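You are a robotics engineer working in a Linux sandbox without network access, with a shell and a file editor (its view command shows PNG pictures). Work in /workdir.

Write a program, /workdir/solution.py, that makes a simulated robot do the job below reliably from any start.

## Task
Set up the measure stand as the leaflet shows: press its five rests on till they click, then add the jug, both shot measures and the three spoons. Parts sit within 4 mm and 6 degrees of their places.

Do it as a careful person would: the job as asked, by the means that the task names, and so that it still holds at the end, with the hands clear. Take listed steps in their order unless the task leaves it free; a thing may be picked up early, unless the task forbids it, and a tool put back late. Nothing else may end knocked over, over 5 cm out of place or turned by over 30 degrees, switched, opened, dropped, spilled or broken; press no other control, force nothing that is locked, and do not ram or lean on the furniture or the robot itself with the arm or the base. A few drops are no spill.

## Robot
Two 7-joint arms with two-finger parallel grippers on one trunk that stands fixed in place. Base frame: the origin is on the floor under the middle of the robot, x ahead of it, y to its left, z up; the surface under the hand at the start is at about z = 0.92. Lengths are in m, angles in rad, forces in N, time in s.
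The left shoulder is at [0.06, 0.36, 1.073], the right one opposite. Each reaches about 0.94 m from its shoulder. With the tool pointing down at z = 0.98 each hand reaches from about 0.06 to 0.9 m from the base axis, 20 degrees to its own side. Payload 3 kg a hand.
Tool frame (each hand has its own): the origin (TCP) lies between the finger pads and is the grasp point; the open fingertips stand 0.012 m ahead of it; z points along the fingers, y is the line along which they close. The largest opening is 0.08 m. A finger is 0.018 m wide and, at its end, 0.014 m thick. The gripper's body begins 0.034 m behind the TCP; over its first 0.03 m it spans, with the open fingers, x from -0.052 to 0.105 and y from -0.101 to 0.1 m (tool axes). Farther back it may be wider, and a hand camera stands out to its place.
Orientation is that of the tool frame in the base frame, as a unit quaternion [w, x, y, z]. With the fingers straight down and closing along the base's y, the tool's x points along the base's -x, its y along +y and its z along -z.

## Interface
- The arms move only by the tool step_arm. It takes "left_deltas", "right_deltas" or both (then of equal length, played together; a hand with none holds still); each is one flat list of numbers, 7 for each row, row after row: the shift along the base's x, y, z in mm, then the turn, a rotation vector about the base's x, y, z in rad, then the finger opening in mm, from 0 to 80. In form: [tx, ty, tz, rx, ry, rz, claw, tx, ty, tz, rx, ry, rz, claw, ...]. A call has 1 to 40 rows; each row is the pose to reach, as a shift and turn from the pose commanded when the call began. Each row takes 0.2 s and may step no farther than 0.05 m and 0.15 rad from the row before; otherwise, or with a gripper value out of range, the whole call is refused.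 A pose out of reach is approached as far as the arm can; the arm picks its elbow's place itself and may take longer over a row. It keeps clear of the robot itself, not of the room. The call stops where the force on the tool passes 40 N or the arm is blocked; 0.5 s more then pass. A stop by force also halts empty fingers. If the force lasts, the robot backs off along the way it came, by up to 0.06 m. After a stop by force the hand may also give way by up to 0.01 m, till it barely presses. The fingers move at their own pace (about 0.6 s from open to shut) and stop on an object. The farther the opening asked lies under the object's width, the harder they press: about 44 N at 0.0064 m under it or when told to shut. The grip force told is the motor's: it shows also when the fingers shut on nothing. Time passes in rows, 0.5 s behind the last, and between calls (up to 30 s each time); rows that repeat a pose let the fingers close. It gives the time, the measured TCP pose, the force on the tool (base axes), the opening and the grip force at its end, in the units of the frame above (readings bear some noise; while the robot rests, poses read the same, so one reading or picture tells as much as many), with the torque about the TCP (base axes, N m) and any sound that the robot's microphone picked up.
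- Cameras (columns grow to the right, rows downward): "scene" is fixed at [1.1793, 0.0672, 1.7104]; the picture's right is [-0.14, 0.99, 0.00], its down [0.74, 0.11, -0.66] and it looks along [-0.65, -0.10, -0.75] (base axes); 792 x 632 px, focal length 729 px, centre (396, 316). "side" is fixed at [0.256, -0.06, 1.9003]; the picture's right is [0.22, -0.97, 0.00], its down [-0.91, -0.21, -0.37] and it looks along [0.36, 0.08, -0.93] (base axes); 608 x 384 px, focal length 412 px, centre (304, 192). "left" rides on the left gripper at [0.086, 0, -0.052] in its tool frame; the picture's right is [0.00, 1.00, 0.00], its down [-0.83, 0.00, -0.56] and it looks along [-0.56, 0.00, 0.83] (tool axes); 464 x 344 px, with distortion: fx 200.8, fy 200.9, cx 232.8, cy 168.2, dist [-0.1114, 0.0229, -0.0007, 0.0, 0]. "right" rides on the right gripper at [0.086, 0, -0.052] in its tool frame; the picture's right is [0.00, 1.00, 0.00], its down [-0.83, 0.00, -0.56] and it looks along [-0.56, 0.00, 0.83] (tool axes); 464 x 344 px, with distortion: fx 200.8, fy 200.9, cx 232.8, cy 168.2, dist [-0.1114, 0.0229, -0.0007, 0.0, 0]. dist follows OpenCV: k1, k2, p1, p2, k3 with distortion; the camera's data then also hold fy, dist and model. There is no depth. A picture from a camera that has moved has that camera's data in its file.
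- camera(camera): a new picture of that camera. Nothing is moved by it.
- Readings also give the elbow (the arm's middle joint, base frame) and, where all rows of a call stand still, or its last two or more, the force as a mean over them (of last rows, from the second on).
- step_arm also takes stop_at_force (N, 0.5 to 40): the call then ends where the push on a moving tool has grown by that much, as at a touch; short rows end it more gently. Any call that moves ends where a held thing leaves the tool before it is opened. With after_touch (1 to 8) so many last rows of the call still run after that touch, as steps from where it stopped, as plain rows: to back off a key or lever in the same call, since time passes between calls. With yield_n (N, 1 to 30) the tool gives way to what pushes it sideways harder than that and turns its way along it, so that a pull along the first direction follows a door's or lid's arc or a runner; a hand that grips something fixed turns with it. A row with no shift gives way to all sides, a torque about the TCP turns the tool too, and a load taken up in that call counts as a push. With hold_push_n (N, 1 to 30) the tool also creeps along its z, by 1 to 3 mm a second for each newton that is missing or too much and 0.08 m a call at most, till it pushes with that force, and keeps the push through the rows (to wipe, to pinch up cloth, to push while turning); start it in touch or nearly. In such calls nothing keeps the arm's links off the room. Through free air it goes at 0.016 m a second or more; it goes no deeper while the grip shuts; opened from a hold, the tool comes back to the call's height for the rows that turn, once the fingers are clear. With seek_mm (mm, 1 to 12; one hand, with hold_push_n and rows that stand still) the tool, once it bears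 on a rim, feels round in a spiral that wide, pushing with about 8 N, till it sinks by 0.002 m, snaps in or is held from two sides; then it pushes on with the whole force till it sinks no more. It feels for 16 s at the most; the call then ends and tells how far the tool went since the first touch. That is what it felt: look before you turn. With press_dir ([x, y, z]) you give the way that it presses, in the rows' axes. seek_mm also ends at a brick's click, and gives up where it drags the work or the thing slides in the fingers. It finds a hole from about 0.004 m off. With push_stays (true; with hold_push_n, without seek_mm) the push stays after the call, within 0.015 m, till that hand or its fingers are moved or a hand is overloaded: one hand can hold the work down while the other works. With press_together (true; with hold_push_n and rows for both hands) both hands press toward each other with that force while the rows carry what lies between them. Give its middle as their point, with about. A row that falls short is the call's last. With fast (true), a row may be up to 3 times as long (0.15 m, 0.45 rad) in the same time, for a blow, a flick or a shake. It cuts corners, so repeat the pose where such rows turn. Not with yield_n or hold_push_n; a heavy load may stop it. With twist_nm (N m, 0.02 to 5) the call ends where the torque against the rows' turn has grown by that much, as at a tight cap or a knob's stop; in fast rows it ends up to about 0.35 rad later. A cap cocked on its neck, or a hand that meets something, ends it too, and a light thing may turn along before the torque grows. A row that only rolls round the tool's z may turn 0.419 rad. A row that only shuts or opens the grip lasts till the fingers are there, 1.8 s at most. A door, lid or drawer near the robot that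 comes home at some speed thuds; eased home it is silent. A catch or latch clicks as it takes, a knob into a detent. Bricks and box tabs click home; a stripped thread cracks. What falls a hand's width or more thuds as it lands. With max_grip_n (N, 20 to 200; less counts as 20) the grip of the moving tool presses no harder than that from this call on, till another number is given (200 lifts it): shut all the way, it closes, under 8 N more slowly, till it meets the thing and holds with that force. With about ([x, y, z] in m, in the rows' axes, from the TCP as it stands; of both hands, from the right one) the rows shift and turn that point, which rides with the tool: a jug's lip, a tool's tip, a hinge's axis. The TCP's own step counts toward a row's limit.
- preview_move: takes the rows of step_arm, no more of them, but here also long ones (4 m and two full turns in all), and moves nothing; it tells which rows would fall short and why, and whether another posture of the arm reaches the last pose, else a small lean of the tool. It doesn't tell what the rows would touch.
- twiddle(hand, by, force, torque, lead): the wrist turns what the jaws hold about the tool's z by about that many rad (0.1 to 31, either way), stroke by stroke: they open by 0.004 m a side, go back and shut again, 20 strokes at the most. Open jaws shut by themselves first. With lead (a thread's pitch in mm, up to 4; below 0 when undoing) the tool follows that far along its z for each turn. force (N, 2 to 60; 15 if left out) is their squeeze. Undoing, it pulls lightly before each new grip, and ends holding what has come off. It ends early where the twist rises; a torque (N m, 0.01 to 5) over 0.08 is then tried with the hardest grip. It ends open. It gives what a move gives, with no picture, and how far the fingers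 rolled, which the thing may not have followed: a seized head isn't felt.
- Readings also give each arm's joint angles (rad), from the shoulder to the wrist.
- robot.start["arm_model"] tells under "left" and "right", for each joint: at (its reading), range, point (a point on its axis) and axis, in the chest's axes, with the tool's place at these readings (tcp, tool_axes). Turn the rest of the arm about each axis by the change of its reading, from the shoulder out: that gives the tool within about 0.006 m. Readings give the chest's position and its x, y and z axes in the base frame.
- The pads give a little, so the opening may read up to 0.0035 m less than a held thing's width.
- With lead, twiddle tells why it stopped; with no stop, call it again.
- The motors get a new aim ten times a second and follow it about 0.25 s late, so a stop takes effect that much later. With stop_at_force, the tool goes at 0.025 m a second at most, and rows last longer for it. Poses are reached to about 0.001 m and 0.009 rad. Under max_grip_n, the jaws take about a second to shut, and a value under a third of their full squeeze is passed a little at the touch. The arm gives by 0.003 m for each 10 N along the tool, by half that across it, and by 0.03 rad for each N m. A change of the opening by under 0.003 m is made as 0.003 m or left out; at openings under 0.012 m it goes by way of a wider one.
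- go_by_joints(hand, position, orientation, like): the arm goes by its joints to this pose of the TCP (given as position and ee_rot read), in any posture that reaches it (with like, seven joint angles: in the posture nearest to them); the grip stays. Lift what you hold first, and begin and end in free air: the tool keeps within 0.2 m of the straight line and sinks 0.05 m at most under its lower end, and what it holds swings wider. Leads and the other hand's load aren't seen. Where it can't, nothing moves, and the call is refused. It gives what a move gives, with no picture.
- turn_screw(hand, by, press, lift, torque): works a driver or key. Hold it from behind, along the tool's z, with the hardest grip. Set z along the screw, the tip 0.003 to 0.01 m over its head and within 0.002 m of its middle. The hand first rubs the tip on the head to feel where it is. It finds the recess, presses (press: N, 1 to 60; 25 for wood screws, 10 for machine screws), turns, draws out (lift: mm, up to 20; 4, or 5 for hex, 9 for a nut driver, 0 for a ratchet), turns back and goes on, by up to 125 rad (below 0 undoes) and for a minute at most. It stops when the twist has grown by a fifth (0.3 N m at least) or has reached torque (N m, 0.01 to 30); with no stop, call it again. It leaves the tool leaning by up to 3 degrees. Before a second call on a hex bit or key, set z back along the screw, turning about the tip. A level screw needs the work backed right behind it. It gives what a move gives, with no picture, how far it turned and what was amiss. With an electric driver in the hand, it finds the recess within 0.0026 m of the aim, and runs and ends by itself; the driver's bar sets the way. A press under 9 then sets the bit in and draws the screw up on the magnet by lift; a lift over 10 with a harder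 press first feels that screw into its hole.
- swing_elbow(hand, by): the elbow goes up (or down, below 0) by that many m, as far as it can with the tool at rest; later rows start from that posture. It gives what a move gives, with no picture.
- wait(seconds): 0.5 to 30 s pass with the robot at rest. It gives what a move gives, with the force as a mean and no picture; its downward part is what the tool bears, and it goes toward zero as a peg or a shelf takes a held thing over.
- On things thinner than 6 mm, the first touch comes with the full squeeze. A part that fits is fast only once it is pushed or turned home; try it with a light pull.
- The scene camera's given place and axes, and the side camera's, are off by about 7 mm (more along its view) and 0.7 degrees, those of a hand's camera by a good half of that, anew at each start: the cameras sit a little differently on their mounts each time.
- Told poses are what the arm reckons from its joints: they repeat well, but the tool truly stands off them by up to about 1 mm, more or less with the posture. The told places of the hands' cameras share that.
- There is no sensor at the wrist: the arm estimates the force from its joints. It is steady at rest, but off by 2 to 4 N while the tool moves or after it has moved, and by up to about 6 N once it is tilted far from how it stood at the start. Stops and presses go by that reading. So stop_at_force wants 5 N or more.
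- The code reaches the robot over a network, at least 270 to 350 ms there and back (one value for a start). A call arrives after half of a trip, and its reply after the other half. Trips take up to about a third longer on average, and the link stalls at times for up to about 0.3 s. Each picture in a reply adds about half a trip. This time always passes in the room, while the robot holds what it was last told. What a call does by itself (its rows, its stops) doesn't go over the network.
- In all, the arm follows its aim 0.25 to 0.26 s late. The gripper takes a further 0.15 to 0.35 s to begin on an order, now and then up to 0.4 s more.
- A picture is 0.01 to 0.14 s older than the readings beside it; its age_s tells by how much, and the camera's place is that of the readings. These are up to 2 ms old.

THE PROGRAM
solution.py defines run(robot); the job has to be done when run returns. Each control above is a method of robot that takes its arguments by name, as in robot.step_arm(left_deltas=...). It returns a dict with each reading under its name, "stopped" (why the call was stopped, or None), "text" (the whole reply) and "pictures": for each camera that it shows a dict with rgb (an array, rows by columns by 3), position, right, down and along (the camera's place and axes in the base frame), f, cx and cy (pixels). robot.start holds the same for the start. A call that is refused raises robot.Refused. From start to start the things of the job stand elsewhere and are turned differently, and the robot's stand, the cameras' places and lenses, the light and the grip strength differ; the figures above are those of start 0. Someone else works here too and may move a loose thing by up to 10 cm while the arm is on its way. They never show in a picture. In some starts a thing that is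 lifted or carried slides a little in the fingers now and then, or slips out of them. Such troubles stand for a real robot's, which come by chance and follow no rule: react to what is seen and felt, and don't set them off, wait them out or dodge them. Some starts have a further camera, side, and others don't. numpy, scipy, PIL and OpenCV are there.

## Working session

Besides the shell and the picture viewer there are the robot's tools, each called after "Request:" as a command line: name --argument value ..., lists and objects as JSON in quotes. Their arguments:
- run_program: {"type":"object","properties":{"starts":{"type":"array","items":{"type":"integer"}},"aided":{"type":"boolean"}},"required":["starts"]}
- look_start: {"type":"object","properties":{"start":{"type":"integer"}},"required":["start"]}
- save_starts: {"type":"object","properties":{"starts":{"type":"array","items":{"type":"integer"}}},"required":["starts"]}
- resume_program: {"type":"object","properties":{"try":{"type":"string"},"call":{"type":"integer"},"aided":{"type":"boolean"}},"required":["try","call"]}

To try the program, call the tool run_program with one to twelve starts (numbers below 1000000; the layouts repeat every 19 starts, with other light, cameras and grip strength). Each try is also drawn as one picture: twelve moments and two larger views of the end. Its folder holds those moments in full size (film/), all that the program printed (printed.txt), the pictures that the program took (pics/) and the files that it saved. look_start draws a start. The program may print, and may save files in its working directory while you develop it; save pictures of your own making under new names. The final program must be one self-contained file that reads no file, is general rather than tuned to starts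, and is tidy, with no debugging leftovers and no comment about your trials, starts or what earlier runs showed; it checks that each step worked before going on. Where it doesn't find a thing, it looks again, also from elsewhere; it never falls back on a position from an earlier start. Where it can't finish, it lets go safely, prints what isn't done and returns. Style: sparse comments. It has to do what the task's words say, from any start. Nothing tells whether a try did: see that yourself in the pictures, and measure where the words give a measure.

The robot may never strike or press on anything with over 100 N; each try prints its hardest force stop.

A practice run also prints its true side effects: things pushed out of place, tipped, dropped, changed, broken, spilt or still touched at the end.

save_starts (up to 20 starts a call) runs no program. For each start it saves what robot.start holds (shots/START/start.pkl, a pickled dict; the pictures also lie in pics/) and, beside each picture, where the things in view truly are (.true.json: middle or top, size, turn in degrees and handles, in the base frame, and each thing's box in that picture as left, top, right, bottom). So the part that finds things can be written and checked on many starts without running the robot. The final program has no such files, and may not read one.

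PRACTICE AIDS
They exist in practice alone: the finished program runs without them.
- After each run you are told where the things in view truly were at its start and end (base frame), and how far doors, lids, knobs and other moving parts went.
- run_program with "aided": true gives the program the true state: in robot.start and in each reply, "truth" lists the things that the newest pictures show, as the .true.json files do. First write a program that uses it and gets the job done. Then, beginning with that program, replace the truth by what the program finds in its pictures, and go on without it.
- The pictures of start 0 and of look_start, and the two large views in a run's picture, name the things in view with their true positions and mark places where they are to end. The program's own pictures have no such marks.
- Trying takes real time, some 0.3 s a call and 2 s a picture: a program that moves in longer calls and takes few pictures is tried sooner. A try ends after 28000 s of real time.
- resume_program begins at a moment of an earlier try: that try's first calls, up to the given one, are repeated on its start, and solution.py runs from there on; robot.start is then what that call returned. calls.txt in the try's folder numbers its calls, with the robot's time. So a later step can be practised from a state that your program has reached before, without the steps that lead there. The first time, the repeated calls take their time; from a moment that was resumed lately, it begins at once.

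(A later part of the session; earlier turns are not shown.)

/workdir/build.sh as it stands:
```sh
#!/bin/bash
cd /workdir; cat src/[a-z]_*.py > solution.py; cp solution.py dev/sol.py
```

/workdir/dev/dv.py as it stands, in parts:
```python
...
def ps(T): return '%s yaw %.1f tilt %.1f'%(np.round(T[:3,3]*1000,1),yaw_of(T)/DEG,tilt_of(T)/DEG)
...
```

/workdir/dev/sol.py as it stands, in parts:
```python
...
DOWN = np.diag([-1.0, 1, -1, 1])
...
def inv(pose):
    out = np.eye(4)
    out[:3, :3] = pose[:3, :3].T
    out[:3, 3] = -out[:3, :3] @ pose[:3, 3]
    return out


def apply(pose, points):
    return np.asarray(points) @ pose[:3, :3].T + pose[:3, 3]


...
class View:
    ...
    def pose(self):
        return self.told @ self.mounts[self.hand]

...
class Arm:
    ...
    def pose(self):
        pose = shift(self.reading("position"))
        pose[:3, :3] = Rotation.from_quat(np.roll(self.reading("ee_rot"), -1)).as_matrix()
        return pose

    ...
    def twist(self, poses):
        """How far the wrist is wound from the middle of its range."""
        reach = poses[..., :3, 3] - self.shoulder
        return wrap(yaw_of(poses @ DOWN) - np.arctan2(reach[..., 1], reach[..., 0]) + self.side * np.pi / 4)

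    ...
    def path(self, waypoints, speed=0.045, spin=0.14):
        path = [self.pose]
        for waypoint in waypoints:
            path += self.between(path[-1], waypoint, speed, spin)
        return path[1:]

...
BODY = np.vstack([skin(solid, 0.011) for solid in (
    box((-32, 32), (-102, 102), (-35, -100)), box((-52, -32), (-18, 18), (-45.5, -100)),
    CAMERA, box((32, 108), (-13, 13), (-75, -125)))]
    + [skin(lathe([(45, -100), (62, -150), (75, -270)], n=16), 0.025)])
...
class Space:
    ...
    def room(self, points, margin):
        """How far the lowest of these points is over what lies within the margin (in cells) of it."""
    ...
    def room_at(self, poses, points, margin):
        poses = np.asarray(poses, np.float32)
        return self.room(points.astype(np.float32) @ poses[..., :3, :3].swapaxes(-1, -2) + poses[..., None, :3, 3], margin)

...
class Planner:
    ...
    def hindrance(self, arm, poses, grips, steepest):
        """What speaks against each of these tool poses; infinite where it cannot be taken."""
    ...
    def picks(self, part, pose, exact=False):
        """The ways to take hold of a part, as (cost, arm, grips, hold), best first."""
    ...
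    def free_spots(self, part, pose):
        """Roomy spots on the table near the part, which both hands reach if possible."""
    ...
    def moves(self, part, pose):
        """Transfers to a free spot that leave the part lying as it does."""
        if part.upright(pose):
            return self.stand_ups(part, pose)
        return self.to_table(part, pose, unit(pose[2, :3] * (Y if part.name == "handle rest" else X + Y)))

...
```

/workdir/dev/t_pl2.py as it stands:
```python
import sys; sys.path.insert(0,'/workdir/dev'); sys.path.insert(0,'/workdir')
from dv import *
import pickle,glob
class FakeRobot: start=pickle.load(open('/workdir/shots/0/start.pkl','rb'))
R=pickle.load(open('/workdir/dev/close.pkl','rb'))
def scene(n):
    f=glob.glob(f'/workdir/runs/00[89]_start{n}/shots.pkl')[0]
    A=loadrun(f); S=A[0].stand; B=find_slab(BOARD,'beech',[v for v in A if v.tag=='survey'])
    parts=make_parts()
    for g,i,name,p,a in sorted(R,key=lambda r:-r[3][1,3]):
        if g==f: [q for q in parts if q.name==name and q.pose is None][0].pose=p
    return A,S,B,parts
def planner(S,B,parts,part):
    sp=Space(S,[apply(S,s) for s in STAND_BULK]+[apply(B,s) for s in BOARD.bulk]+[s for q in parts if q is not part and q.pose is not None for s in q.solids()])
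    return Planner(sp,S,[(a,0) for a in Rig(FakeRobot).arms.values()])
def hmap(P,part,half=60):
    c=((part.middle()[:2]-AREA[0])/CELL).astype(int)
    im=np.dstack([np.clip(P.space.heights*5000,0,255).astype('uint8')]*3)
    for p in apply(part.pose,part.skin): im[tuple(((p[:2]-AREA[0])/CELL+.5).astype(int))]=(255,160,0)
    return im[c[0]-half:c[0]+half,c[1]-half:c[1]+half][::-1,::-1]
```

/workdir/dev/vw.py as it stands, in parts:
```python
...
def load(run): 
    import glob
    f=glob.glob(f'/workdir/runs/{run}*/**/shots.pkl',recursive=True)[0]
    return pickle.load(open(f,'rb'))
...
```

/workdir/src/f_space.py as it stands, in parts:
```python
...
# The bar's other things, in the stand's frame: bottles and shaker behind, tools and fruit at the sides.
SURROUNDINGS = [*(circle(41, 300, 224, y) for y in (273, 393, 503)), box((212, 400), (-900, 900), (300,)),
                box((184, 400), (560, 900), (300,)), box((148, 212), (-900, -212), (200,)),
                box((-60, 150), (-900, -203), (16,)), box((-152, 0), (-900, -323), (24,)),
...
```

```bash
cd /workdir && export OMP_NUM_THREADS=1; python - <<'EOF'
import sys; sys.path.insert(0,'/workdir/dev')
from t_pl2 import *
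A,S,B,parts=scene(33); part=parts[8]
for q in parts[:8]: q.pose=S@q.place
P=planner(S,B,parts,part)
g=part.grips(part.pose[2,:3])[-1]; poses=part.pose@g.poses
rb=P.space.room_at(poses,BODY,2)*1000; arm=P.arms[1][0]
h=P.hindrance(arm,poses,g,45)
for i in np.argsort(-rb)[:10]:
    pts=apply(poses[i],BODY); r=P.space.room(pts[:,None],2); j=np.argmin(r)
    print(round(rb[i],1),ps(inv(S)@poses[i]@DOWN),np.round(apply(inv(S),pts[j])*1000),np.round(BODY[j]*1000),round(float(arm.twist(poses[i])),1),h[i])
print(len(P.picks(part,part.pose)),len(P.free_spots(part,part.pose)),len(P.moves(part,part.pose)))
EOF
```

```text
25.8 [136.9 261.4  26.5] yaw 146.7 tilt 41.4 [ 89. 315.  26.] [-52. -18. -46.] -2.9 inf
25.6 [136.9 261.4  26.5] yaw 139.3 tilt 41.6 [ 97. 321.  26.] [-52. -18. -46.] -3.0 inf
-1.9 [136.9 261.4  26.6] yaw -33.4 tilt 34.4 [115. 216.  75.] [-32. -51. -35.] 0.3 inf
-4.2 [136.9 261.4  26.5] yaw -33.3 tilt 41.4 [ 59. 328.  -4.] [ 97.  13. -45.] 0.3 inf
-4.5 [136.9 261.4  26.5] yaw -40.7 tilt 41.6 [ 68. 338.  -4.] [ 97.  13. -45.] 0.1 inf
-5.5 [136.9 261.4  26.5] yaw -25.8 tilt 41.3 [116. 216.  75.] [-32. -51. -35.] 0.4 inf
-14.5 [136.9 261.4  26.5] yaw -33.4 tilt 29.4 [118. 214.  74.] [-32. -51. -35.] 0.3 inf
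-17.7 [136.9 261.4  26.6] yaw -25.9 tilt 34.3 [121. 214.  75.] [-32. -51. -35.] 0.4 inf
-21.3 [136.9 261.4  26.5] yaw -18.3 tilt 41.1 [122. 214.  75.] [-32. -51. -35.] 0.5 inf
-26.4 [136.9 261.4  26.5] yaw -25.9 tilt 29.3 [124. 212.  74.] [-32. -51. -35.] 0.4 inf
0 3 0
```

```bash
cd /workdir && export OMP_NUM_THREADS=1; sed -i 's/box((212, 400), (-900, 900), (300,))/box((224, 400), (-900, 900), (300,))/; s/box((148, 212), (-900, -212), (200,))/box((148, 224), (-900, -212), (200,))/' src/f_space.py; ./build.sh; python dev/t_plan.py 33
grep -n "seek\|heard" runs/005_start0/printed.txt | cut -c1-700; python - <<'EOF'
import pickle
s=pickle.load(open('/workdir/shots/0/start.pkl','rb'))
print(s.keys()); print(s['arm_model']['left'])
EOF
```

```text
33  | fo Mr(2.4 l21>20)Ur(5.2 l31>55)Fl(0.5 l4>0) | fo Ml(5.1 l35>36)Ur(3.7 l30>55)Fl(0.8 l4>0) | ha Ul(3.6 l13>57)Fl(0.8 l3>0) | sm Fr(1.5 l25>0) | la Fr(1.2 l18>0) | ta Fl(5.7 l16>19) | te Fl(1.8 l3>11) | ba Fr(2.1 l1>0) | si Ml(3.6 l34>34)Fl(0.5 l0>0) | do Fl(0.4 l0>0) | ju Fl(1.4 l6>6) 3s
8:press [683.9 -57.8 971.6] yaw 0.2 tilt 0.3 F [-9.6, -2.9, 27.3] gap 0.0056 gf 44.1 | None ['heard: snap'] ['heard']
17:seek [ 683.5 -206.1  972.3] yaw 0.1 tilt 0.4 F [-1.7, -1.4, 3.3] gap 0.0054 gf 44.0 | stopped in row 10 (right hand): it sank and bears again, or is held from two sides; the commanded pose is now the measured one ['the right tool went since the first touch: [-0.0033, 0.0019, -0.0081]', 'heard: snap', 'stopped in row 10 (right hand): it sank and bears again, or is held from two sides; the commanded pose is now the measured one'] ['the right tool went since the first touch', 'heard', 'stopped in row 10 (right hand)']
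36:seek [ 725.9 -281.3  950.1] yaw -0.1 tilt 0.8 F [-2.1, -1.5, 1.8] gap 0.032 gf 43.8 | stopped in row 10 (right hand): it sank and bears again, or is held from two sides; the commanded pose is now the measured one ['the right tool went since the first touch: [-0.0041, 0.0012, -0.008]', 'heard: snap', 'stopped in row 10 (right hand): it sank and bears again, or is held from two sides; the commanded pose is now the measured one'] ['the right tool went since the first touch', 'heard', 'stopped in row 10 (right hand)']
dict_keys(['stopped', 'text', 'time', 'left_position', 'left_ee_rot', 'left_force', 'left_moment', 'left_finger_gap', 'left_grasp_force', 'left_joint angles', 'left_elbow', 'right_position', 'right_ee_rot', 'right_force', 'right_moment', 'right_finger_gap', 'right_grasp_force', 'right_joint angles', 'right_elbow', 'chest position', 'chest axes', 'pictures', 'arm_model'])
{'at': [0.38938, -0.14312, 0.10245, 1.88757, 0.01466, 1.39644, 0.48712], 'range': [[-2.86234, 2.86234], [-1.72788, 1.72788], [-2.86234, 2.86234], [0.10472, 3.03687], [-2.86234, 2.86234], [-0.57596, 3.12414], [-3.64774, 2.07694]], 'point': [[0.06, 0.36, 0.0], [0.06, 0.36, 0.0], [0.0183, 0.3771, 0.3128], [0.0902, 0.3385, 0.3245], [0.4363, 0.1533, 0.3391], [0.4363, 0.1533, 0.3391], [0.514, 0.1121, 0.2321]], 'axis': [[0.0, 0.0, -1.0], [0.3796, 0.9252, 0.0], [0.132, -0.0542, -0.9898], [0.4712, 0.8819, 0.0146], [-0.8698, 0.4619, 0.1735], [0.469, 0.8832, 0.0002], [0.0, -0.0002, 1.0]], 'slides': [False, False, False, False, False, False, False], 'tcp': [0.514, 0.1121, 0.1321], 'tool_axes': [[-1.0, 0.001, 0.0], [0.001, 1.0, 0.0002], [0.0, 0.0002, -1.0]]}
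```

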